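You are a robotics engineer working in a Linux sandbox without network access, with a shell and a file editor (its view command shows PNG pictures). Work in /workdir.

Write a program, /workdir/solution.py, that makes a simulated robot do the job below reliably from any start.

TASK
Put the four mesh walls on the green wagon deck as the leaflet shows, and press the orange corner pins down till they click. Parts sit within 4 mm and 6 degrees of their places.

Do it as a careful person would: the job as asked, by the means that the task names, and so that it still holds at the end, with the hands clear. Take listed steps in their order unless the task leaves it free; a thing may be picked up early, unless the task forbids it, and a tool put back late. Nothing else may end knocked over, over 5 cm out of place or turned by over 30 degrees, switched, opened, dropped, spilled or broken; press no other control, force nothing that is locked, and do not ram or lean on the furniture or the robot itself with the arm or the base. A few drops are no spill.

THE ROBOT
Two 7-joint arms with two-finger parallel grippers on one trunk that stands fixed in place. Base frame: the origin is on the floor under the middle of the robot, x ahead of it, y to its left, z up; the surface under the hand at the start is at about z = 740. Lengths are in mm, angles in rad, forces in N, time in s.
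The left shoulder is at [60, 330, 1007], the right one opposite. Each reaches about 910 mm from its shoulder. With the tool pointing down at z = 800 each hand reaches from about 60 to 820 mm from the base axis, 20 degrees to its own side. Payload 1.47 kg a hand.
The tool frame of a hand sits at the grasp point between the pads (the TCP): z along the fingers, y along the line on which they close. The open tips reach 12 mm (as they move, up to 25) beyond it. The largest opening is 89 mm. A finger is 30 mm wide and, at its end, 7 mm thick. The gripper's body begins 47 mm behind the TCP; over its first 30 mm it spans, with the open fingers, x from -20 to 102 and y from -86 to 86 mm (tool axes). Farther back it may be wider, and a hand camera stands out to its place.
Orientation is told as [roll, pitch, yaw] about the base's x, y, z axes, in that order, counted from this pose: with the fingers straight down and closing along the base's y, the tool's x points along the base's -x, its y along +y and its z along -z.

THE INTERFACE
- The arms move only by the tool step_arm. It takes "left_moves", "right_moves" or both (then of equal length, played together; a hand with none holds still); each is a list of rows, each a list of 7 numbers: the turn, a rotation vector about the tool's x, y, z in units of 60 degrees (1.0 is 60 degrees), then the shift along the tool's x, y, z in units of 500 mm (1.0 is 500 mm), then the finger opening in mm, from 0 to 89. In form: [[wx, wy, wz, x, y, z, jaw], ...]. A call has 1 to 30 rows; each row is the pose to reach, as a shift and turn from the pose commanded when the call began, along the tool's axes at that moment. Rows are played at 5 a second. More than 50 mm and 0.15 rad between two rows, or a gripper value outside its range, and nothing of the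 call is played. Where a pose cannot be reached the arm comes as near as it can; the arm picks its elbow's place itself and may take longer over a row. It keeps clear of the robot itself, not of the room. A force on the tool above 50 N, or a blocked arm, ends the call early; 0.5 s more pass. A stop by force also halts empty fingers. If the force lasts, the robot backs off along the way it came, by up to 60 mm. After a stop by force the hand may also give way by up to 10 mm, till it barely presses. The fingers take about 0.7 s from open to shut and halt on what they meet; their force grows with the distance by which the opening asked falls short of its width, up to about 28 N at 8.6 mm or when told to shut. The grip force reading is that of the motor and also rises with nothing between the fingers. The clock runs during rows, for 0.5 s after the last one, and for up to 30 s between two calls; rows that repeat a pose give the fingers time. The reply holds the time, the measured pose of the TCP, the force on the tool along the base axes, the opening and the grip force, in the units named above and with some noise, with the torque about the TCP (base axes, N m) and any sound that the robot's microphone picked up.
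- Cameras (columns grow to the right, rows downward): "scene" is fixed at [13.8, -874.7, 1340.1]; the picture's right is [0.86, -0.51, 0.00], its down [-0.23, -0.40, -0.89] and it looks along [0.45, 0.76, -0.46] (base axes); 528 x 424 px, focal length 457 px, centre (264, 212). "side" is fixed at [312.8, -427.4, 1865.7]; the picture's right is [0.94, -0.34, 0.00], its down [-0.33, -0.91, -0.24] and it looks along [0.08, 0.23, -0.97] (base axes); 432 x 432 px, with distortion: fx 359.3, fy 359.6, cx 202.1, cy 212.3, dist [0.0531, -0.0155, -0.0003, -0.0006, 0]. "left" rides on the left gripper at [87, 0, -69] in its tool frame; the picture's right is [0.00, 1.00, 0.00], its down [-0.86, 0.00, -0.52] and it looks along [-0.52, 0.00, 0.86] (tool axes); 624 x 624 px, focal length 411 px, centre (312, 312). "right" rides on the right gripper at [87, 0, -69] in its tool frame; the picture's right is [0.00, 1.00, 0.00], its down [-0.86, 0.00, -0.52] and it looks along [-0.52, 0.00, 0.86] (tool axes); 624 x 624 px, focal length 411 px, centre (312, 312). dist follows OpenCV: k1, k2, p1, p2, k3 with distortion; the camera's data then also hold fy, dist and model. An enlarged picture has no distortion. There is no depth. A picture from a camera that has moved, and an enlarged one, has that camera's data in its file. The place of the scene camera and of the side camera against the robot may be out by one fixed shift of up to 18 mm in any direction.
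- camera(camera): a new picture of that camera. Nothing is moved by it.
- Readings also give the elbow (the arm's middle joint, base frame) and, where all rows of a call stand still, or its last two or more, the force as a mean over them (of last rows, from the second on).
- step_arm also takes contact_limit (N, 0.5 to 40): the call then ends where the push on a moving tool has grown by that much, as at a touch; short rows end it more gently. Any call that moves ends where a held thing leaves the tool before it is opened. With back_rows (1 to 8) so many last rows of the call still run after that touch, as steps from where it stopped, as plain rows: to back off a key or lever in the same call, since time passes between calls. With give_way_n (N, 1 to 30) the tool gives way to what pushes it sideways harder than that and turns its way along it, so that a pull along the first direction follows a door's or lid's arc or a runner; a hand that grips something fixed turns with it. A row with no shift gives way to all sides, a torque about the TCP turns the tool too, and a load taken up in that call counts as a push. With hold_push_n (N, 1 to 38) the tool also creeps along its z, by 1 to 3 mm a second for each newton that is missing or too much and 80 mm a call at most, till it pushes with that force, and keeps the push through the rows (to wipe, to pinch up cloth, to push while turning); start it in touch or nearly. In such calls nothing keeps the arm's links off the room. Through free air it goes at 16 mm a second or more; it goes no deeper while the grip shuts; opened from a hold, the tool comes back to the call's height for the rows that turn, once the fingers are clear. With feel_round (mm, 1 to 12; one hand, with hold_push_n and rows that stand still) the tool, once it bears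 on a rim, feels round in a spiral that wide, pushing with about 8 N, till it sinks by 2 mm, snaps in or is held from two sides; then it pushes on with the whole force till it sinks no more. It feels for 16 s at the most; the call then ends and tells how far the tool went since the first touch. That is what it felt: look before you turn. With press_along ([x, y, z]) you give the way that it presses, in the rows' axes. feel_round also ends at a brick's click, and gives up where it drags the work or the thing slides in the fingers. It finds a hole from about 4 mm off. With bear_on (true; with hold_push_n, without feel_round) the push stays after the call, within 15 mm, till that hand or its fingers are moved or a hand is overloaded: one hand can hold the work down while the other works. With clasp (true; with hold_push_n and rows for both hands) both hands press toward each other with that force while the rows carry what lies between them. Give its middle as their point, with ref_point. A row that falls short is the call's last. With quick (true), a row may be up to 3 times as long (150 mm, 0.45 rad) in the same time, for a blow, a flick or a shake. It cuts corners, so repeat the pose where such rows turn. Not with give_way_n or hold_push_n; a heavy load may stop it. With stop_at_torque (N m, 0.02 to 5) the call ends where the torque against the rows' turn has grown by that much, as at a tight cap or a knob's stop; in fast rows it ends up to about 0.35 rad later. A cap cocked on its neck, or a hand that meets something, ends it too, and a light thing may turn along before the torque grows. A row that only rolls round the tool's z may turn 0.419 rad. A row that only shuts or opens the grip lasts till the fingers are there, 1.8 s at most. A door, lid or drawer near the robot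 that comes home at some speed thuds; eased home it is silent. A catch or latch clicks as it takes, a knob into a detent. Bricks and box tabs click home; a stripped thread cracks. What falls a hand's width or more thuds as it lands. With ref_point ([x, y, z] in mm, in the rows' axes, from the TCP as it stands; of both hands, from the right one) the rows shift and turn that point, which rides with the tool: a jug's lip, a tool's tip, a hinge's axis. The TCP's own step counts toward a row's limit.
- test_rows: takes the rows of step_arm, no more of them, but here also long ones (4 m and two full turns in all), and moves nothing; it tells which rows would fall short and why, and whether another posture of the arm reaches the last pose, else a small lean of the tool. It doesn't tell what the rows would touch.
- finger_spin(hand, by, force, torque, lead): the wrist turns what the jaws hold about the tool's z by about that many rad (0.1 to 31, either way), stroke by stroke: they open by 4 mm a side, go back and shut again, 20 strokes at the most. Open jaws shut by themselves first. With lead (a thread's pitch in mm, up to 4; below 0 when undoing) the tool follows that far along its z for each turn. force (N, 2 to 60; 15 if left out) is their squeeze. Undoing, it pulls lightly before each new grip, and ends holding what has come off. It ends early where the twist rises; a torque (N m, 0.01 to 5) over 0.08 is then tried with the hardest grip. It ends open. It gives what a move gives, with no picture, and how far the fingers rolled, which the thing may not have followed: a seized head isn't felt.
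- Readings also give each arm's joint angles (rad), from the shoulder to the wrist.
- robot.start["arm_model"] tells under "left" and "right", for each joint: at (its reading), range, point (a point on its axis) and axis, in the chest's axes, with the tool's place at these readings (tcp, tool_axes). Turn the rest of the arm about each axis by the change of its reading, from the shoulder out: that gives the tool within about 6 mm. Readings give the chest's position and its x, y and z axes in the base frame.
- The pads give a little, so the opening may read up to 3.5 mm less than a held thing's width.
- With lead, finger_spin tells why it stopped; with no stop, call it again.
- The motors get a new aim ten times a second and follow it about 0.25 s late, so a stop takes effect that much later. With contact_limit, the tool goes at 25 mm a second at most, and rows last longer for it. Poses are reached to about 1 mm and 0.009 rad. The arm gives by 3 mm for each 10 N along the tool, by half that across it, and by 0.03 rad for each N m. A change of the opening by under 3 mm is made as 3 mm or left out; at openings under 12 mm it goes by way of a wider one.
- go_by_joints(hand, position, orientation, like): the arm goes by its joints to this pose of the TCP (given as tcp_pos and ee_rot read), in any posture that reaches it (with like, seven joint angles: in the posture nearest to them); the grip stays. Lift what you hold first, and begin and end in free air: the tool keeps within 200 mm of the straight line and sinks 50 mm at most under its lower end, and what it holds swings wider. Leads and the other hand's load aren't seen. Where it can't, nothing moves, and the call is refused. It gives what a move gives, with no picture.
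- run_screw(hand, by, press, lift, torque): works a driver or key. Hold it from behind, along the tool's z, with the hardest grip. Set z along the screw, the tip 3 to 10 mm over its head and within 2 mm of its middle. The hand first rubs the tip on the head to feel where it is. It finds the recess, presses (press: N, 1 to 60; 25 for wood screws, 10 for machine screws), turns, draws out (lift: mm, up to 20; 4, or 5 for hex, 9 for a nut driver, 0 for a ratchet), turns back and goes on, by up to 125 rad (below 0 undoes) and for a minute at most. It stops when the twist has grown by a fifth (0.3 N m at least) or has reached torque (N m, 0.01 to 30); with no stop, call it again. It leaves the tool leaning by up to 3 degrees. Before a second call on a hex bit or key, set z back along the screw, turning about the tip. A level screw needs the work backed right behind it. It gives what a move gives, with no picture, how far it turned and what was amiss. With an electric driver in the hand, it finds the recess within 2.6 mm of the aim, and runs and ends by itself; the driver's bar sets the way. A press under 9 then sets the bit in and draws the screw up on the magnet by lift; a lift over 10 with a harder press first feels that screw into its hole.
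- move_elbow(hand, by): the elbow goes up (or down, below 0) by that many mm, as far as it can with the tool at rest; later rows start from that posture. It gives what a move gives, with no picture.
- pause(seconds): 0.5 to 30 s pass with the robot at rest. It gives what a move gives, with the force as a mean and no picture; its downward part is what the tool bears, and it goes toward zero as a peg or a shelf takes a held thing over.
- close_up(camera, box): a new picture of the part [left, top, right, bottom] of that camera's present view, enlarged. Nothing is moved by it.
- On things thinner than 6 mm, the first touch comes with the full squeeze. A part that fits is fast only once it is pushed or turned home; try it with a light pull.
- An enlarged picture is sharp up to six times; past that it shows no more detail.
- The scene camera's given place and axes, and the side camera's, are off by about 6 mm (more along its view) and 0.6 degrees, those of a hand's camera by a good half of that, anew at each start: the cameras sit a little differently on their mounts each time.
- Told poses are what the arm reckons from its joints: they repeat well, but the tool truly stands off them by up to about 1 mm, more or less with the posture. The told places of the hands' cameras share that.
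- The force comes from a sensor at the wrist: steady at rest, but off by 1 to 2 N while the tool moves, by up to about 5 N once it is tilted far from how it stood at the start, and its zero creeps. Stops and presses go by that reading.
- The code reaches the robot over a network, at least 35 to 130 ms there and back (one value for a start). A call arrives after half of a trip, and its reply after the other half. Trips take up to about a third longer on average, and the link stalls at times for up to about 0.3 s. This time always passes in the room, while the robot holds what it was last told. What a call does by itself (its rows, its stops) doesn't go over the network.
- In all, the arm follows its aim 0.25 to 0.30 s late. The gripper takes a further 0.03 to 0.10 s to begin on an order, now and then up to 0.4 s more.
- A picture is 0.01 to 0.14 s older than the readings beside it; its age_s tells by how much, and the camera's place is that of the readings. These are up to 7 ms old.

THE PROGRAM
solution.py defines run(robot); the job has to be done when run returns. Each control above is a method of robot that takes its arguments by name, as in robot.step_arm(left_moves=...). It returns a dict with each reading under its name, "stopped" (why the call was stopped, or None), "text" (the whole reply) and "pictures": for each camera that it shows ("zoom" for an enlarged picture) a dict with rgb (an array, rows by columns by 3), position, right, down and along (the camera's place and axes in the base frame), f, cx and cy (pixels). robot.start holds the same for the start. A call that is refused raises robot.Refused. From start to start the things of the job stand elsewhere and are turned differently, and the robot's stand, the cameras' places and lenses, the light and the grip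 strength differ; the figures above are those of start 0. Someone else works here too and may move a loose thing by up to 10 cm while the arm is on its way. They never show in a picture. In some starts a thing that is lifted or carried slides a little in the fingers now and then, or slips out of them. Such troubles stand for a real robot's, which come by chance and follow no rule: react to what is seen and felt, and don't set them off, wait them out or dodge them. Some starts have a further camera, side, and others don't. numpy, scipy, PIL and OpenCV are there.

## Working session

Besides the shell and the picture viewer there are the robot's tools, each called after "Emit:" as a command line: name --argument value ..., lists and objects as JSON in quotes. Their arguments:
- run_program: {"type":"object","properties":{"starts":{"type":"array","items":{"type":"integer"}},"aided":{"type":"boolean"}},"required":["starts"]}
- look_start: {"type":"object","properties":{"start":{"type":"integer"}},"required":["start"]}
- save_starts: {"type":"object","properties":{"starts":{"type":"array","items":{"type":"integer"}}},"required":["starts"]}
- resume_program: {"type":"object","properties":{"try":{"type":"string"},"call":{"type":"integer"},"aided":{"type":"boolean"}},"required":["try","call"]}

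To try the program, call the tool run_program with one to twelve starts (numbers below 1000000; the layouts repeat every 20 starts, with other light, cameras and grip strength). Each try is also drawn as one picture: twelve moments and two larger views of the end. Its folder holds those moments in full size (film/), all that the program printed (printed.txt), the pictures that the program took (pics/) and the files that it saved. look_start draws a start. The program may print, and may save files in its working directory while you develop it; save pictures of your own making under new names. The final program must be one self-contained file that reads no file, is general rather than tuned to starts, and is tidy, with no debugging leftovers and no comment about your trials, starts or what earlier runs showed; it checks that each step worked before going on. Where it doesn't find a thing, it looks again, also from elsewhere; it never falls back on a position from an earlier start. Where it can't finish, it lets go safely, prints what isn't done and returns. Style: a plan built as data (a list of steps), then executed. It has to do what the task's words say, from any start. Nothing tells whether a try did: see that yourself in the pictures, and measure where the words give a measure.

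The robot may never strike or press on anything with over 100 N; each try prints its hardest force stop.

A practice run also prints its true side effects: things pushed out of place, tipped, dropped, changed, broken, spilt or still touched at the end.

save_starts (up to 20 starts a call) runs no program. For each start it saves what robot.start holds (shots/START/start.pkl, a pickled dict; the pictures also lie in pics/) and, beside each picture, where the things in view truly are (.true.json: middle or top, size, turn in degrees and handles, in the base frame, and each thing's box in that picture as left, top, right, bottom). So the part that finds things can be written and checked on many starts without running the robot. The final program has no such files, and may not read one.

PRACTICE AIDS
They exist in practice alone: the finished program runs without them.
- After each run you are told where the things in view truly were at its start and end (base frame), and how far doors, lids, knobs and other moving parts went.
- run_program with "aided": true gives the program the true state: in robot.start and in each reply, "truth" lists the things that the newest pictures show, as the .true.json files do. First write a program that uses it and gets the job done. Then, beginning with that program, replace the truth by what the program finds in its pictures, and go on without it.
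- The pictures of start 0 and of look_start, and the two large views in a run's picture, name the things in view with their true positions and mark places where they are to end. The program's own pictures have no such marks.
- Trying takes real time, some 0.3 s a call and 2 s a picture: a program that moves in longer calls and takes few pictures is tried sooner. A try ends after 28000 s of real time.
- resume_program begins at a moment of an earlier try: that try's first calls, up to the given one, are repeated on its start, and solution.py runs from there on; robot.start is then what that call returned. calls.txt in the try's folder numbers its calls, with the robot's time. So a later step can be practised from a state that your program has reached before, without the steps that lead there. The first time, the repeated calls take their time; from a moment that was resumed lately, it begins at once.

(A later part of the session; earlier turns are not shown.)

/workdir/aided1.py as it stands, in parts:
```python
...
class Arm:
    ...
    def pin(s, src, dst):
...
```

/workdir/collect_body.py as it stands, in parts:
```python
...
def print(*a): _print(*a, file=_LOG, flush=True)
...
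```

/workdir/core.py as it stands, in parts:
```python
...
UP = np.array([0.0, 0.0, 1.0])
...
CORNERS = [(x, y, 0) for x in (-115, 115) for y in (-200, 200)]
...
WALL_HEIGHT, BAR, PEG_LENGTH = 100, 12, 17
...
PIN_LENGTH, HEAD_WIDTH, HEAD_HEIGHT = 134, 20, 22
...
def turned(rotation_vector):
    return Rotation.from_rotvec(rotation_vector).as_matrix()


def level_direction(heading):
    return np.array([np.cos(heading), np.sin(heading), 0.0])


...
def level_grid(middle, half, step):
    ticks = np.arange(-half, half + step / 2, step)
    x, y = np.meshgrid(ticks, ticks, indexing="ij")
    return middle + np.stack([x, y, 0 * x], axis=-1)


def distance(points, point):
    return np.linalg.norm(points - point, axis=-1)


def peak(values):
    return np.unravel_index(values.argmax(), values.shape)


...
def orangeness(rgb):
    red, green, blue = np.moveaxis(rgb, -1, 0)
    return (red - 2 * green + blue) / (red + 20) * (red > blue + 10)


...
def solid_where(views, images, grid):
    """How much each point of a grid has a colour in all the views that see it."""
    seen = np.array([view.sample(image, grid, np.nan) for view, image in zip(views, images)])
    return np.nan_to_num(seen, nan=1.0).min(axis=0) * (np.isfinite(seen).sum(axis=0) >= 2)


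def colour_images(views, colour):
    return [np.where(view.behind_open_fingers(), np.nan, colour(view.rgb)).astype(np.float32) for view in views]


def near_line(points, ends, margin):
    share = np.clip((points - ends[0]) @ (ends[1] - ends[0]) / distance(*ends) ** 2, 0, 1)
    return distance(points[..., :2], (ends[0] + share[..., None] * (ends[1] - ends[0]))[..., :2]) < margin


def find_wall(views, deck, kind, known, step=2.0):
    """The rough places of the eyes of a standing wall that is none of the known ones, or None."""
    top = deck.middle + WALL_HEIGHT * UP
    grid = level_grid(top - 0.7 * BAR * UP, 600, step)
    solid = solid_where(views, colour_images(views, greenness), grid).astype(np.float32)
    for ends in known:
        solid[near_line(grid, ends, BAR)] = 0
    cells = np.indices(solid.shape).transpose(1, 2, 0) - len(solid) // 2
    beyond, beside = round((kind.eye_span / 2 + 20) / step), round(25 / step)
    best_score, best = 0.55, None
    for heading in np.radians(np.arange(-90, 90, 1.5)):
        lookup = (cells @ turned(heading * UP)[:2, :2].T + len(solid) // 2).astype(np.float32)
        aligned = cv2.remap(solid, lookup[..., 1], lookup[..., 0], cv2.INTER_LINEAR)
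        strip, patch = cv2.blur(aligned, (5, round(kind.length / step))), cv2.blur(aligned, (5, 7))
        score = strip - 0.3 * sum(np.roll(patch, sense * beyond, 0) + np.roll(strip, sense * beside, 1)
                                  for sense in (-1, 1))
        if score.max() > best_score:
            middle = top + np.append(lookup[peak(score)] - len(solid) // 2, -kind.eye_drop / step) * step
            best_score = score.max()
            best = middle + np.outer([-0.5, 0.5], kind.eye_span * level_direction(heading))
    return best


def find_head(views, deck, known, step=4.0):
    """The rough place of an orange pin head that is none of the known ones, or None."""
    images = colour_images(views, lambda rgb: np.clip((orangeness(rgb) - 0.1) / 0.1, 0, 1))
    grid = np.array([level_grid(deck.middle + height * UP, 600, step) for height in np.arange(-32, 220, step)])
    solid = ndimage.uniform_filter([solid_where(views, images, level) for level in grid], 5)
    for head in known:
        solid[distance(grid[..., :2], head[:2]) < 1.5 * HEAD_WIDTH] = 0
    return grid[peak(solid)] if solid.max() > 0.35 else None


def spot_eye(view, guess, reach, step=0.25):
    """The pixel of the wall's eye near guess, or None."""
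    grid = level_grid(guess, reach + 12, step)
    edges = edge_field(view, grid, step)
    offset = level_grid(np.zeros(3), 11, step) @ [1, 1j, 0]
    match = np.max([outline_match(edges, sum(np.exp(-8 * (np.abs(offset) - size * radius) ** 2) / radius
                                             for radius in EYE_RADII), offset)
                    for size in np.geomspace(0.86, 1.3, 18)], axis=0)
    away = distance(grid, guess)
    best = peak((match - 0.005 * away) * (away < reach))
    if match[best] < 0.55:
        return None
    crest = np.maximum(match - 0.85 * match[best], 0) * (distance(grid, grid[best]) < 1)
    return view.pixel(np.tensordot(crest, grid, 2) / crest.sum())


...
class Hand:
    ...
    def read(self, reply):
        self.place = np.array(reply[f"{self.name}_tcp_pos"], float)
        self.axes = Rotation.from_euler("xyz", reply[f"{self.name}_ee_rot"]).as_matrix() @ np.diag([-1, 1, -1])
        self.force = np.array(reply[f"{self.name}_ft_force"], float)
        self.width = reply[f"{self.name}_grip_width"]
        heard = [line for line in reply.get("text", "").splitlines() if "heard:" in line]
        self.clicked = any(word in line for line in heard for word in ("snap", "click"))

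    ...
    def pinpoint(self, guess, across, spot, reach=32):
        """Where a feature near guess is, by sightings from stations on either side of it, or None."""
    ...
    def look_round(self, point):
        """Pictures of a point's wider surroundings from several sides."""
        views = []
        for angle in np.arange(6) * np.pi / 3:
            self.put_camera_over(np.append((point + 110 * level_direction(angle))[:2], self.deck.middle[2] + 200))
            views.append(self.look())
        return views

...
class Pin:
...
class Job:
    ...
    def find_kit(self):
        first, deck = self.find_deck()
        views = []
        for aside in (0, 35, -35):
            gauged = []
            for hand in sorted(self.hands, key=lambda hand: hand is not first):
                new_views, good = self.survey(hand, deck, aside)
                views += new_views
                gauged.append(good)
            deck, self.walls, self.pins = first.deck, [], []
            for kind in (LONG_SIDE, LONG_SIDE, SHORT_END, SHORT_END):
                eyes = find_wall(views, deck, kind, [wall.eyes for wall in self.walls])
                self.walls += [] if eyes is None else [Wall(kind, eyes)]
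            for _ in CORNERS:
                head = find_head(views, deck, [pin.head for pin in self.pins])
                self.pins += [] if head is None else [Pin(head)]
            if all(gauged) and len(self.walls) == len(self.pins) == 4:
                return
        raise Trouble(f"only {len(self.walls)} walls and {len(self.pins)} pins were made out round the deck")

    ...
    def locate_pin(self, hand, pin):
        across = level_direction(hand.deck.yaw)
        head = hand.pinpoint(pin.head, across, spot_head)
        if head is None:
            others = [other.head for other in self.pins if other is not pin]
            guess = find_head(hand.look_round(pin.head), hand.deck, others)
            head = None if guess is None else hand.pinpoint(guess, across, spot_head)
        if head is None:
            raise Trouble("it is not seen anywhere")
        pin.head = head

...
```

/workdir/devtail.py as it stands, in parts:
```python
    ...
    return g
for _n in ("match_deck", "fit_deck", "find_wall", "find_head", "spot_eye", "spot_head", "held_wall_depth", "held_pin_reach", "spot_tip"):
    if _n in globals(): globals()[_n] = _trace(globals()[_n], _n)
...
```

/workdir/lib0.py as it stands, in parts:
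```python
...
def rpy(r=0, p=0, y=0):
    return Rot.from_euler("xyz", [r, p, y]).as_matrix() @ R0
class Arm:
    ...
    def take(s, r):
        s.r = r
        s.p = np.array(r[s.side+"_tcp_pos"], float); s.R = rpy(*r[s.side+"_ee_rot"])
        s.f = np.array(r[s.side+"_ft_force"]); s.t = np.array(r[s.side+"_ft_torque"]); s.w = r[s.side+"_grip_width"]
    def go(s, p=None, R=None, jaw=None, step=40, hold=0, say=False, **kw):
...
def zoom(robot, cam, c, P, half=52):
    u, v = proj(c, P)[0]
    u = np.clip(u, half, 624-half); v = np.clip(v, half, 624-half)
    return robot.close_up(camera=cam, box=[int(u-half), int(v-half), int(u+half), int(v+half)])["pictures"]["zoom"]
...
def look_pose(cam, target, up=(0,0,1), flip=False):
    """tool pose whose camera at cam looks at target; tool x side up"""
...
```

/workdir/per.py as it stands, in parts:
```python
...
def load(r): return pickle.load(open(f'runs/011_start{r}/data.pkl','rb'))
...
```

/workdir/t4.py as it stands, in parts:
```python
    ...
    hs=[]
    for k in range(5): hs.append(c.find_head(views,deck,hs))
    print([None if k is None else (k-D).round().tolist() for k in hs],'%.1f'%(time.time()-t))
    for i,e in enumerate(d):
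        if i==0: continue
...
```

```bash
cd /workdir && python3 - <<'E'
s=open('core.py').read()
old=s[s.index("def find_wall("):s.index("def spot_eye(")]
new='''def find_wall(views, deck, kind, known, step=2.0):
    """The rough places of the eyes of a standing wall that is none of the known ones, or None."""
    top = deck.middle + WALL_HEIGHT * UP
    grid = level_grid(top - 0.7 * BAR * UP, 600, step)
    solid = solid_where(views, colour_images(views, greenness), grid)
    unclaimed = solid * np.prod([~near_line(grid, ends, BAR) for ends in known], axis=0)
    maps, middle_cell = np.dstack([solid, unclaimed]).astype(np.float32), len(solid) // 2
    cells = np.indices(solid.shape).transpose(1, 2, 0) - middle_cell
    beyond, beside = round((kind.eye_span / 2 + 20) / step), round(25 / step)
    best_score, best = 0.55, None
    for heading in np.radians(np.arange(-90, 90, 1.5)):
        lookup = (cells @ turned(heading * UP)[:2, :2].T + middle_cell).astype(np.float32)
        aligned = cv2.remap(maps, lookup[..., 1], lookup[..., 0], cv2.INTER_LINEAR)
        patch, strip = cv2.blur(aligned[..., 0], (5, 7)), cv2.blur(aligned[..., 1], (5, round(kind.length / step)))
        score = strip - 0.2 * sum(np.roll(patch, sense * beyond, 0) + np.roll(strip, sense * beside, 1)
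                                  for sense in (-1, 1))
        if score.max() > best_score:
            middle = top + np.append((lookup[peak(score)] - middle_cell) * step, -kind.eye_drop)
            best_score = score.max()
            best = middle + np.outer([-0.5, 0.5], kind.eye_span * level_direction(heading))
    return best


def find_heads(views, deck, known, step=4.0):
    """The rough places of the orange pin heads that are none of the known ones, the plainest first."""
    images = colour_images(views, lambda rgb: np.clip((orangeness(rgb) - 0.1) / 0.1, 0, 1))
    grid = np.array([level_grid(deck.middle + height * UP, 600, step) for height in np.arange(-32, 220, step)])
    solid = ndimage.uniform_filter([solid_where(views, images, level) for level in grid], 5)
    heads = []
    while len(known + heads) < len(CORNERS):
        for head in known + heads:
            solid[:, distance(grid[0, ..., :2], head[:2]) < 1.5 * HEAD_WIDTH] = 0
        if solid.max() < 0.35:
            break
        heads.append(grid[peak(solid)])
    return heads


'''
s=s.replace(old,new)
s=s.replace('''            deck, self.walls, self.pins = first.deck, [], []
''','''            deck, self.walls = first.deck, []
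''')
s=s.replace('''            for _ in CORNERS:
                head = find_head(views, deck, [pin.head for pin in self.pins])
                self.pins += [] if head is None else [Pin(head)]
''','''            self.pins = [Pin(head) for head in find_heads(views, deck, [])]
''')
s=s.replace('''            guess = find_head(hand.look_round(pin.head), hand.deck, others)
            head = None if guess is None else hand.pinpoint(guess, across, spot_head)
''','''            for guess in find_heads(hand.look_round(pin.head), hand.deck, others):
                head = hand.pinpoint(guess, across, spot_head)
''')
open('core.py','w').write(s)
s=open('t4.py').read()
s=s.replace('''    hs=[]
    for k in range(5): hs.append(c.find_head(views,deck,hs))''','''    hs=c.find_heads(views,deck,[])''')
s=s[:s.index("    for i,e in enumerate(d):")]
open('t4.py','w').write(s)
E
sed -i 's/"find_head",/"find_heads",/' devtail.py; python3 t4.py | grep -v -e left -e right
python3 - <<'E'
import json
for i in range(20):
    for c in ('scene',):
        T=json.load(open(f'/workdir/shots/{i}/pics/000_{c}.true.json')); T=T['things'] if isinstance(T,dict) else T
        print(i,[t['centre'] for t in T if t['name']=='wagon deck'],end='; ')
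E
cat core.py devtail.py > solution.py
```

```text
[[[177.0, 425.0, 100.0], [177.0, 25.0, 100.0]], [[177.0, -19.0, 100.0], [177.0, -419.0, 100.0]], [[-122.0, -285.0, 78.0], [108.0, -285.0, 78.0]], [[-122.0, 285.0, 78.0], [108.0, 285.0, 78.0]]] 6.9
[[-67.0, -365.0, 100.0], [-67.0, 367.0, 96.0], [25.0, 363.0, 100.0], [25.0, -365.0, 100.0]] 8.8
[[[177.0, 417.0, 100.0], [177.0, 17.0, 100.0]], [[170.0, -416.0, 100.0], [181.0, -16.0, 100.0]], [[-124.0, -285.0, 78.0], [106.0, -285.0, 78.0]], [[-124.0, 285.0, 78.0], [106.0, 285.0, 78.0]]] 5.5
[[-65.0, 365.0, 104.0], [23.0, 365.0, 104.0], [-65.0, -363.0, 104.0], [23.0, -363.0, 100.0]] 7.4
[[[177.0, -18.0, 99.0], [177.0, -418.0, 99.0]], [[177.0, 418.0, 99.0], [177.0, 18.0, 99.0]], [[-122.0, 286.0, 77.0], [108.0, 286.0, 77.0]], [[-124.0, -284.0, 77.0], [106.0, -284.0, 77.0]]] 5.3
[[-67.0, 368.0, 99.0], [25.0, 364.0, 103.0], [25.0, -364.0, 99.0], [-63.0, -364.0, 99.0]] 7.1
[[[176.0, -18.0, 99.0], [176.0, -418.0, 99.0]], [[168.0, 414.0, 99.0], [178.0, 14.0, 99.0]], [[-123.0, 286.0, 77.0], [107.0, 286.0, 77.0]], [[-123.0, -286.0, 77.0], [107.0, -286.0, 77.0]]] 6.3
[[24.0, -368.0, 99.0], [-68.0, -368.0, 99.0], [24.0, 364.0, 103.0], [-68.0, 364.0, 99.0]] 8.1
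[[[175.0, 417.0, 99.0], [175.0, 17.0, 99.0]], [[170.0, -415.0, 99.0], [181.0, -16.0, 99.0]], [[-124.0, 285.0, 77.0], [106.0, 285.0, 77.0]], [[-124.0, -285.0, 77.0], [106.0, -285.0, 77.0]]] 5.4
[[-65.0, -363.0, 103.0], [23.0, -363.0, 99.0], [-65.0, 365.0, 99.0], [23.0, 365.0, 99.0]] 7.3
[[[176.0, 425.0, 100.0], [176.0, 25.0, 100.0]], [[169.0, -416.0, 100.0], [180.0, -16.0, 100.0]], [[-123.0, 285.0, 78.0], [107.0, 285.0, 78.0]], [[-125.0, -287.0, 78.0], [105.0, -287.0, 78.0]]] 5.2
[[-64.0, -365.0, 104.0], [24.0, -365.0, 100.0], [24.0, 363.0, 100.0], [-64.0, 363.0, 100.0]] 7.2
0 [[424.0, -100.0, 762.0]]; 1 [[424.0, -100.0, 762.0]]; 2 [[374.0, 0.0, 762.0]]; 3 [[374.0, -50.0, 762.0]]; 4 [[374.0, 0.0, 762.0]]; 5 [[424.0, 100.0, 762.0]]; 6 [[374.0, 100.0, 762.0]]; 7 [[374.0, 0.0, 762.0]]; 8 [[424.0, 0.0, 762.0]]; 9 [[374.0, -100.0, 762.0]]; 10 [[374.0, 100.0, 762.0]]; 11 [[374.0, -100.0, 762.0]]; 12 [[374.0, 50.0, 762.0]]; 13 [[374.0, 50.0, 762.0]]; 14 [[474.0, 50.0, 762.0]]; 15 [[374.0, 0.0, 762.0]]; 16 [[474.0, -50.0, 762.0]]; 17 [[424.0, 50.0, 762.0]]; 18 [[374.0, -50.0, 762.0]]; 19 [[374.0, 50.0, 762.0]]; 
```

Emit:
run_program --starts '[14,9]' --aided true

```text
start 14: the program ran to its end; ended at 486 s after 370 calls; force stops 0; side effects: none; picture: runs/014_start14/film.png
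truly, at the start (base frame, mm): short mesh end middle [469.0, 335.0, 811.0], turned 0.0 degrees; long mesh side middle [651.0, 270.0, 811.0], turned -90.0 degrees; short mesh end middle [469.0, -235.0, 811.0], turned 0.0 degrees; long mesh side middle [651.0, -170.0, 811.0], turned -90.0 degrees; corner pin middle [408.0, 415.0, 819.0], turned -90.0 degrees; corner pin middle [498.0, 415.0, 819.0], turned -90.0 degrees; corner pin middle [408.0, -315.0, 819.0], turned -90.0 degrees; corner pin middle [498.0, -315.0, 819.0], turned -90.0 degrees; wagon deck middle [474.0, 50.0, 762.0], turned -90.0 degrees; wagon bed kit board middle [503.0, 50.0, 768.0], turned -90.0 degrees
truly, at the end (base frame, mm): short mesh end middle [474.0, 250.0, 813.0], turned 0.0 degrees; long mesh side middle [666.0, 60.0, 770.0], turned -92.0 degrees; short mesh end middle [474.0, -150.0, 813.0], turned 0.0 degrees; long mesh side middle [359.0, 50.0, 813.0], turned -90.0 degrees; corner pin middle [408.0, 415.0, 819.0], turned -90.0 degrees; corner pin middle [498.0, 415.0, 819.0], turned -90.0 degrees; corner pin middle [408.0, -315.0, 819.0], turned -90.0 degrees; corner pin middle [498.0, -315.0, 819.0], turned -90.0 degrees
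the far long side: it slipped out of the fingers
the far long side: the fingers did not close on it
the far long side: the fingers did not close on it
the far long side: the fingers did not close on it
the far long side: the fingers did not close on it
the far long side: the fingers did not close on it
the far long side: the fingers did not close on it
Not done: the far long side, the near left pin, the far left pin, the near right pin, the far right pin.

start 9: the program ran to its end; ended at 655 s after 490 calls; force stops 0; side effects: none; picture: runs/014_start9/film.png
truly, at the start (base frame, mm): short mesh end middle [369.0, 185.0, 811.0], turned 0.0 degrees; long mesh side middle [551.0, 120.0, 811.0], turned -90.0 degrees; short mesh end middle [369.0, -385.0, 811.0], turned 0.0 degrees; long mesh side middle [551.0, -320.0, 811.0], turned -90.0 degrees; corner pin middle [308.0, 265.0, 819.0], turned -90.0 degrees; corner pin middle [398.0, 265.0, 819.0], turned -90.0 degrees; corner pin middle [308.0, -465.0, 819.0], turned -90.0 degrees; corner pin middle [398.0, -465.0, 819.0], turned -90.0 degrees; wagon deck middle [374.0, -100.0, 762.0], turned -90.0 degrees; wagon bed kit board middle [403.0, -100.0, 768.0], turned -90.0 degrees
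truly, at the end (base frame, mm): short mesh end middle [374.0, 100.0, 813.0], turned 0.0 degrees; long mesh side middle [259.0, -100.0, 813.0], turned -90.0 degrees; short mesh end middle [375.0, -300.0, 813.0], turned 0.0 degrees; long mesh side middle [489.0, -100.0, 813.0], turned -90.0 degrees; corner pin middle [259.0, 100.0, 827.0], turned -90.0 degrees; corner pin middle [489.0, 100.0, 827.0], turned -90.0 degrees; corner pin middle [259.0, -300.0, 827.0], turned -89.0 degrees; corner pin middle [489.0, -300.0, 828.0], turned -90.0 degrees
The wagon bed is assembled.
```

```bash
cd /workdir; grep -n -v -e "      pic" runs/014_start14/log.txt | cut -c1-230 | sed -n '1,400p' | awk '/slipped|far long/{f=1} {print}' | grep -n -B28 -A22 -m1 "left the tool"
```

```text
157-197: 194.7 #142 spot_eye (., [649.93, 65.65, 872.03], 32) -> [279.16, 320.7]
158-198: 196.0 #143        step l [ 617.2   65.6 1000. ] [-0.002, 0.3, -3.14] F [-0.2, -0.4, -0.5] T [0.06, -0.04, 0.02] w 88.8 q [0.1, 0.3, 0.4, 1.7, -0.3, 1.0, 0.7] 
159-200: 196.0 #144 spot_eye (., [649.93, 65.65, 872.03], 32) -> [281.63, 311.42]
160-201: 196.0 #144 pinpoint (., [649.93, 65.65, 872.03], [1.0, 0.0, -0.0], .) -> [650.7, 69.68, 870.67]
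161-202: 196.0 #144 sight_wall (., ., ., [[649.93, 465.65, 872.03], [649.93, 65.65, 872.03]]) -> [[650.81, 469.69, 871.48], [650.7, 69.68, 870.67]]
162-203: 199.6 #145        step l [ 588.3  -22.2 1036.1] [-0.004, 0.01, 1.564] F [0.0, -0.1, -0.2] T [0.03, 0.0, 0.0] w 88.8 q [0.2, 0.7, 0.7, 1.0, -0.4, 1.6, -0.8] 
163-205: 199.6 #146 fit_deck ((.), Deck([473.83, 49.41, 772.03], 0.04 deg), [-0.56, -1.03, -2.16, 0.0, 0.0, 0.01], 10, [10]) -> (Deck([473.79, 49.77, 772.03], 0.05 deg), [-0.56, -1.03, -2.16, 0.0, 0.0, 0.01], 3)
164-206: 202.2 #147        step l [650.4 269.  994.1] [0.003, -0.005, 1.575] F [0.1, -0.2, -0.3] T [0.04, 0.02, 0.0] w 40.0 q [-0.4, 0.5, 0.7, 1.4, -0.3, 1.4, -1.3] 
165-207: 203.6 #148        step l [650.2 270.4 908.1] [0.0, -0.005, 1.566] F [-0.3, 0.1, -0.4] T [0.0, -0.03, 0.0] w 40.0 q [-0.4, 0.6, 0.6, 1.6, -0.4, 1.1, -1.3] 
166-208: 204.6 #149        step l [651.3 268.7 907.9] [0.0, -0.005, 1.574] F [0.1, 0.1, -0.3] T [-0.01, 0.01, 0.0] w 40.0 q [-0.4, 0.6, 0.6, 1.6, -0.4, 1.1, -1.2] 
167-209: 205.6 #150        step l [650.4 270.2 908.1] [0.002, 0.002, 1.565] F [0.0, 0.2, -0.6] T [-0.02, 0.0, 0.0] w 40.0 q [-0.4, 0.6, 0.7, 1.6, -0.4, 1.1, -1.2] 
168-210: 206.6 #151        step l [651.2 269.2 907.9] [0.002, 0.001, 1.575] F [-0.1, 0.1, -0.4] T [0.0, -0.01, 0.0] w 40.0 q [-0.4, 0.6, 0.7, 1.6, -0.4, 1.1, -1.2] 
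169-211: 207.6 #152        step l [650.5 269.8 908.3] [-0.002, -0.007, 1.565] F [0.3, 0.0, -0.4] T [-0.01, 0.04, 0.01] w 40.0 q [-0.4, 0.6, 0.7, 1.6, -0.4, 1.1, -1.2] 
170-212: 210.1 #153        step l [650.6 270.1 862.8] [0.002, 0.002, 1.575] F [0.0, -0.1, -0.4] T [0.02, 0.0, 0.0] w 40.0 q [-0.4, 0.6, 0.6, 1.6, -0.4, 1.0, -1.2] 
171-213: 211.1 #154        step l [651.7 268.2 863.2] [0.0, -0.007, 1.574] F [0.3, -0.2, -0.2] T [0.03, 0.04, 0.0] w 40.0 q [-0.4, 0.6, 0.6, 1.6, -0.4, 1.0, -1.2] 
172-214: 212.1 #155        step l [650.2 270.5 863.4] [-0.007, 0.003, 1.565] F [-0.1, 0.3, -0.5] T [-0.05, -0.02, 0.0] w 40.0 q [-0.4, 0.6, 0.6, 1.6, -0.4, 1.0, -1.2] 
173-215: 213.1 #156        step l [651.  270.1 862.9] [0.005, 0.0, 1.576] F [0.1, -0.1, -0.4] T [0.02, 0.01, 0.0] w 40.0 q [-0.4, 0.6, 0.6, 1.6, -0.4, 1.0, -1.2] 
174-216: 214.1 #157        step l [650.4 269.1 863.2] [0.002, -0.009, 1.568] F [0.3, 0.0, -0.4] T [0.0, 0.04, 0.0] w 40.0 q [-0.4, 0.6, 0.6, 1.6, -0.4, 1.0, -1.2] 
175-217: 215.9 #158        step l [650.5 269.1 863.2] [0.002, -0.009, 1.569] F [0.5, 0.0, -0.4] T [-0.03, 0.04, 0.04] w 11.5 q [-0.4, 0.6, 0.6, 1.6, -0.4, 1.0, -1.2] 
176-218: 217.7 #159        step l [650.  269.2 892.8] [0.003, -0.007, 1.567] F [0.3, -0.3, -4.5] T [0.01, 0.02, 0.01] w 12.0 q [-0.4, 0.6, 0.7, 1.6, -0.4, 1.1, -1.2] 
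177-219: 219.2 #160        step l [ 649.5  269.7 1040.8] [0.002, -0.007, 1.567] F [0.0, -0.3, -4.5] T [0.04, 0.0, 0.0] w 12.0 q [-0.4, 0.5, 0.7, 1.3, -0.3, 1.5, -1.3] 
178-220: 219.2 #160 take (., [650.76, 269.7, 863.07], [[-0.0, -1.0, 0.0], [-1.0, 0.0, 0.0], [-0.0, 0.0, -1.0]], 12) -> None
179-221: 221.4 #161        step l [ 589.5   49.8 1040.6] [-0.001, 0.003, 1.567] F [0.1, -0.1, -4.5] T [0.02, 0.01, 0.0] w 12.0 q [-0.0, 0.5, 0.8, 1.2, -0.4, 1.5, -0.9] 
180-222: 222.4 #162        step l [ 588.4   49.9 1040.8] [-0.002, 0.003, 1.578] F [0.3, -0.1, -4.8] T [0.03, 0.04, 0.0] w 12.0 q [-0.0, 0.5, 0.8, 1.2, -0.4, 1.5, -0.9] 
181-223: 223.4 #163        step l [ 588.6   49.9 1040.4] [-0.004, -0.005, 1.569] F [0.1, 0.0, -4.6] T [0.01, 0.02, 0.0] w 12.0 q [-0.0, 0.5, 0.8, 1.2, -0.4, 1.5, -0.9] 
182-224: 224.3 #164        step l [ 589.    49.7 1040.2] [0.009, 0.0, 1.569] F [0.1, 0.3, -4.4] T [-0.01, 0.05, 0.0] w 12.0 q [-0.0, 0.6, 0.7, 1.2, -0.4, 1.5, -0.9] 
183-225: 225.3 #165        step l [ 588.8   49.7 1040.5] [0.0, 0.004, 1.578] F [0.0, 0.2, -4.4] T [-0.03, 0.01, 0.0] w 12.0 q [-0.0, 0.5, 0.8, 1.2, -0.4, 1.5, -0.9] 
184-227: 225.3 #166 held_wall_depth (., [588.8, 49.7, 1040.5], [[0.01, -1.0, 0.0], [-1.0, -0.01, -0.0], [0.0, -0.0, -1.0]]) -> 20.25
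185:228: 226.7 #167        step l [ 589.9   50.3 1020.6] [-0.002, 0.004, 1.578] F [0.1, 0.1, -0.4] T [0.0, 0.01, 0.0] w 0.0 q [-0.0, 0.5, 0.7, 1.3, -0.4, 1.4, -0.9] stopped in row 3 (left hand): the held thing left the tool;  heard: t
186-229: 226.7 #167 lower_wall (., ., [588.79, 49.86, 864.03], [[0.0, -1.0, -0.0], [-1.0, -0.0, 0.0], [-0.0, 0.0, -1.0]]) TROUBLE it slipped out of the fingers
187-230: 228.5 #168        step l [ 589.8   50.2 1020.7] [-0.002, 0.004, 1.578] F [0.1, 0.0, -0.4] T [0.01, 0.01, 0.0] w 28.0 q [-0.0, 0.5, 0.7, 1.3, -0.4, 1.4, -0.9] 
188-231: 230.8 #169        step l [ 602.1  311.3 1000.2] [0.0, 0.3, 1.833] F [-0.2, -0.4, -0.7] T [0.03, -0.04, 0.02] w 88.5 q [-0.7, 0.2, 0.7, 1.8, 0.2, 1.1, -1.4] 
189-233: 230.8 #170 spot_eye (., [588.62, 249.86, 872.03], 32) -> [288.21, 319.11]
190-234: 232.2 #171        step l [ 542.4  310.  1000.3] [-0.002, 0.3, 1.833] F [-0.1, -0.4, -0.8] T [0.03, -0.02, 0.01] w 88.5 q [-0.7, -0.0, 0.7, 2.0, 0.3, 1.1, -1.5] 
191-236: 232.2 #172 spot_eye (., [588.62, 249.86, 872.03], 32) -> [325.33, 329.68]
192-237: 232.2 #172 pinpoint (., [588.62, 249.86, 872.03], [-1.0, -0.0, 0.0], .) -> [588.64, 250.66, 848.28]
193-238: 236.2 #173        step l [ 574.2 -105.7 1002. ] [0.0, 0.302, 2.356] F [0.0, -0.6, -0.6] T [0.07, -0.02, 0.02] w 88.5 q [0.2, 0.6, 0.7, 1.4, -0.4, 1.0, 0.1] 
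194-240: 236.2 #174 spot_eye (., [588.96, -150.14, 872.03], 32) -> [296.69, 306.59]
195-241: 237.5 #175        step l [ 515.  -105.8 1000. ] [0.004, 0.298, 2.358] F [0.0, -0.5, -0.7] T [0.05, -0.01, 0.01] w 88.5 q [0.1, 0.4, 0.8, 1.6, -0.4, 0.9, 0.2] 
196-243: 237.5 #176 spot_eye (., [588.96, -150.14, 872.03], 32) -> [326.43, 337.84]
197-244: 237.5 #176 pinpoint (., [588.96, -150.14, 872.03], [-1.0, -0.0, 0.0], .) -> [588.43, -150.46, 849.62]
198-245: 237.5 #176 sight_wall (., ., ., [[588.96, -150.14, 872.03], [588.62, 249.86, 872.03]]) -> [[588.43, -150.46, 849.62], [588.64, 250.66, 848.28]]
199-246: 240.9 #177        step l [ 588.8  -23.7 1034.4] [-0.002, 0.0, 1.571] F [0.0, 0.2, -0.4] T [-0.02, 0.01, 0.01] w 88.5 q [0.2, 0.7, 0.8, 0.9, -0.5, 1.6, -0.8] 
200-248: 240.9 #178 fit_deck ((.), Deck([473.79, 49.77, 772.03], 0.05 deg), [-0.56, -1.03, -2.16, 0.0, 0.0, 0.01], 10, [10]) -> (Deck([473.87, 49.86, 772.03], 0.04 deg), [-0.56, -1.03, -2.16, 0.0, 0.0, 0.01], 3)
201-249: 242.3 #179        step l [588.3  51.1 970.6] [-0.004, 0.0, 1.569] F [0.0, -0.1, -0.4] T [0.03, 0.01, 0.01] w 39.5 q [-0.1, 0.6, 0.9, 1.4, -0.4, 1.3, -0.8] 
202-250: 243.7 #180        step l [588.7  49.7 886.1] [0.009, 0.003, 1.571] F [0.1, -0.1, -0.3] T [0.02, 0.02, 0.01] w 39.5 q [-0.1, 0.7, 0.8, 1.6, -0.5, 1.1, -0.8] 
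203-251: 244.7 #181        step l [588.6  49.8 886.5] [0.0, 0.007, 1.571] F [0.2, -0.2, -0.4] T [0.03, 0.02, 0.0] w 39.5 q [-0.1, 0.6, 0.8, 1.6, -0.5, 1.1, -0.8] 
204-252: 245.7 #182        step l [587.8  50.7 885.1] [-0.004, -0.002, 1.57] F [0.0, 0.1, -0.2] T [-0.01, 0.0, 0.0] w 39.5 q [-0.1, 0.6, 0.8, 1.6, -0.5, 1.1, -0.8] 
205-253: 246.7 #183        step l [588.4  49.8 886.4] [0.0, 0.007, 1.571] F [0.3, 0.0, -0.6] T [0.0, 0.05, 0.0] w 39.5 q [-0.1, 0.6, 0.8, 1.6, -0.5, 1.1, -0.8] 
206-254: 247.7 #184        step l [589.1  50.8 886.4] [0.0, 0.007, 1.571] F [0.1, 0.0, -0.6] T [-0.01, 0.01, 0.01] w 39.5 q [-0.1, 0.6, 0.8, 1.6, -0.5, 1.1, -0.8] 
207-255: 250.3 #185        step l [588.   49.7 840.3] [-0.002, -0.002, 1.571] F [0.2, -0.1, -0.4] T [0.02, 0.04, 0.0] w 39.5 q [-0.1, 0.7, 0.8, 1.6, -0.5, 1.0, -0.8] 
```

View /workdir/runs/014_start14/film.png

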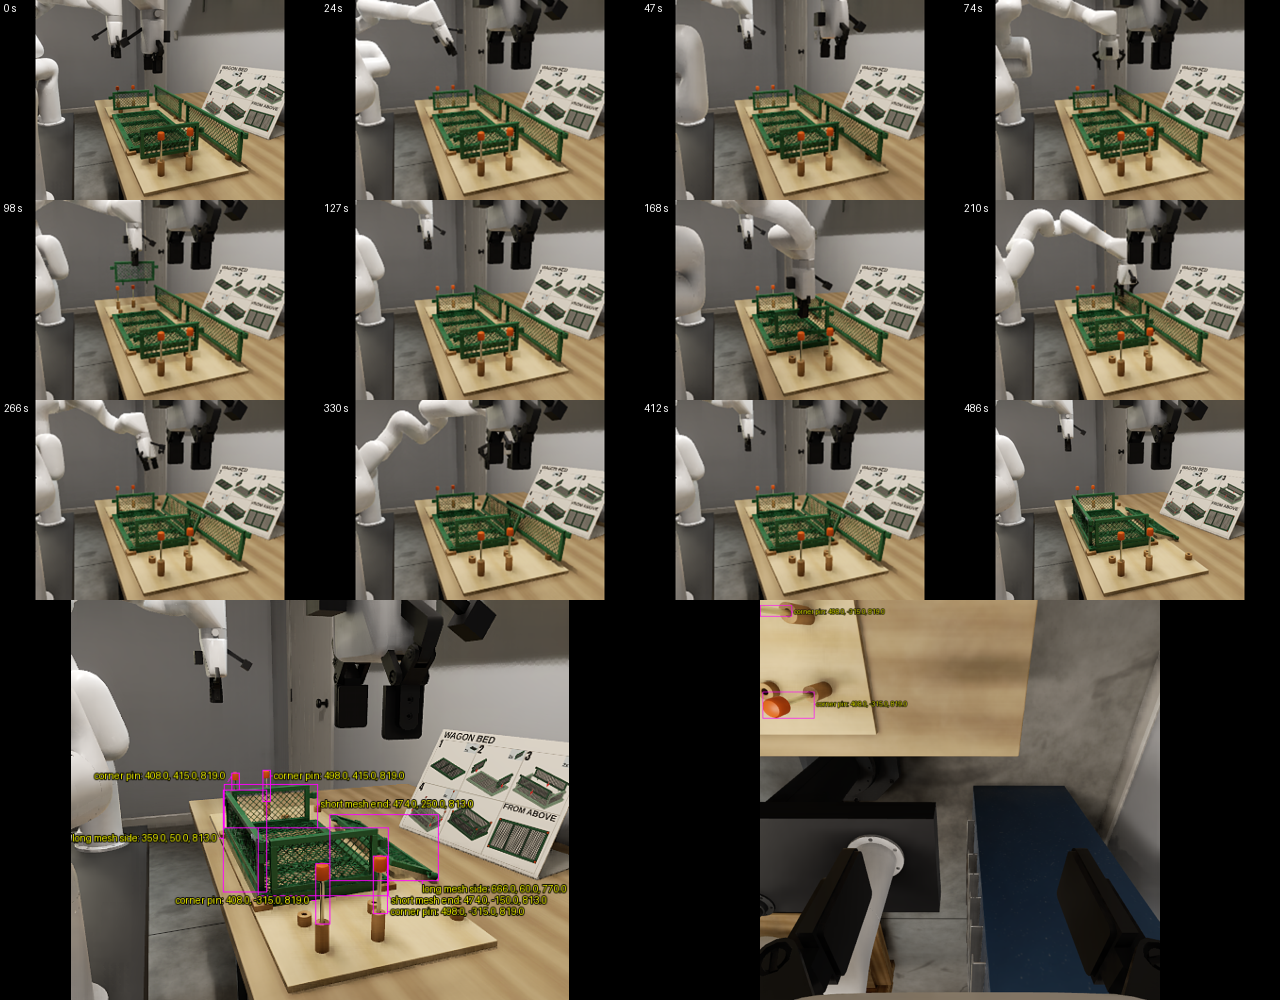

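```bash
cd /workdir
cat lib0.py > solution.py && cat >> solution.py <<'E'
from PIL import Image
def run(robot):
    A={1:Arm(robot,"left"),-1:Arm(robot,"right")}
    for s in (1,-1):
        a=A[s]
        r = robot.go_by_joints(hand=a.side, position=[380,s*520,1100], orientation=[0,0,float(np.pi)], like=[-0.5,-.4,0,2.1,0,1.43,-0.5])
        a.take(r); a.cp,a.cR=np.array([380,s*520,1100.]),rpy(0,0,np.pi)
    a,b=A[1],A[-1]
    a.go([420,120,1050],rpy(0,0,np.pi/2),hold=1)
    p,R=look_pose(np.array([420,-190,1070.]),[420,120,1060.])
    b.go(p,R,hold=1); print(b.p-p)
    c=robot.camera(camera="right")["pictures"]["right"]
    out=[]
    for j in (40,12,2):
        a.go(jaw=j,hold=3)
        z=zoom(robot,"right",c,a.p+[0,0,15],70); out.append((j,a.w,a.p,a.R,z))
    pickle.dump(out,open("g.pkl","wb"))
    b.go([380,-520,1100],rpy(0,0,np.pi))
    a.go([500,100,950],rpy(0,0,np.pi/2),hold=1)
    f=open("hyst.txt","w")
    def note(tag):
        print(tag,(a.p-a.cp).round(1),(Rot.from_matrix(a.R@a.cR.T).as_rotvec()*1000).round(1),a.r["left_joint angles"],file=f)
    note("start")
    for d in (2,2,2,2,-2,-2,-2,2,-2,4,-4,8,-8,1,1,1,-1,-1,0,0):
        a.go(R=Rot.from_rotvec([0,0,d/1000]).as_matrix()@a.cR,hold=1); note("yaw %+d"%d)
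    for d in (.5,.5,.5,-.5,-.5,-.5,1,-1,2,-2,0):
        a.go(a.cp+[d,0,0],hold=1); note("x %+.1f"%d)
    for d in (.5,.5,.5,-.5,-.5,-.5,1,-1,2,-2,0):
        a.go(a.cp+[0,d,0],hold=1); note("y %+.1f"%d)
    for d in (-5,-5,-5,-5,5,5,-5,-5):
        a.go(a.cp+[0,0,d],hold=1); note("z %+.1f"%d)
    a.go(a.cp+[1,0,0],hold=10); note("x+1 long")
    a.go(hold=10); note("wait")
    f.close()
E
```

```text
(no output)
```

Emit:
run_program --starts '[14]' --aided true

```text
start 14: the program ran to its end; ended at 82 s after 65 calls; force stops 0; side effects: none; picture: runs/015_start14/film.png
truly, at the start (base frame, mm): short mesh end middle [469.0, 335.0, 811.0], turned 0.0 degrees; long mesh side middle [651.0, 270.0, 811.0], turned -90.0 degrees; short mesh end middle [469.0, -235.0, 811.0], turned 0.0 degrees; long mesh side middle [651.0, -170.0, 811.0], turned -90.0 degrees; corner pin middle [408.0, 415.0, 819.0], turned -90.0 degrees; corner pin middle [498.0, 415.0, 819.0], turned -90.0 degrees; corner pin middle [408.0, -315.0, 819.0], turned -90.0 degrees; corner pin middle [498.0, -315.0, 819.0], turned -90.0 degrees; wagon deck middle [474.0, 50.0, 762.0], turned -90.0 degrees; wagon bed kit board middle [503.0, 50.0, 768.0], turned -90.0 degrees
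truly, at the end (base frame, mm): short mesh end middle [469.0, 335.0, 811.0], turned 0.0 degrees; long mesh side middle [651.0, 270.0, 811.0], turned -90.0 degrees; short mesh end middle [469.0, -235.0, 811.0], turned 0.0 degrees; long mesh side middle [651.0, -170.0, 811.0], turned -90.0 degrees; corner pin middle [408.0, 415.0, 819.0], turned -90.0 degrees; corner pin middle [498.0, 415.0, 819.0], turned -90.0 degrees; corner pin middle [407.0, -315.0, 819.0], turned -82.0 degrees; corner pin middle [498.0, -315.0, 819.0], turned -90.0 degrees; wagon deck middle [474.0, 50.0, 762.0], turned -90.0 degrees; wagon bed kit board middle [503.0, 50.0, 768.0], turned -90.0 degrees
right t 15.0 want [ 420.   -87.3 1027.9] err [  2.5 -21.4  17.6] rot [-0.04   0.017 -0.046] f [0.  0.4 0.2] [-0.03  0.02 -0.05] w 88.8 stopped in row 20 (right hand): the arm was blocked (hand on something outside); the commanded pose is now the measured one
[  2.5   -21.448  17.605]
```

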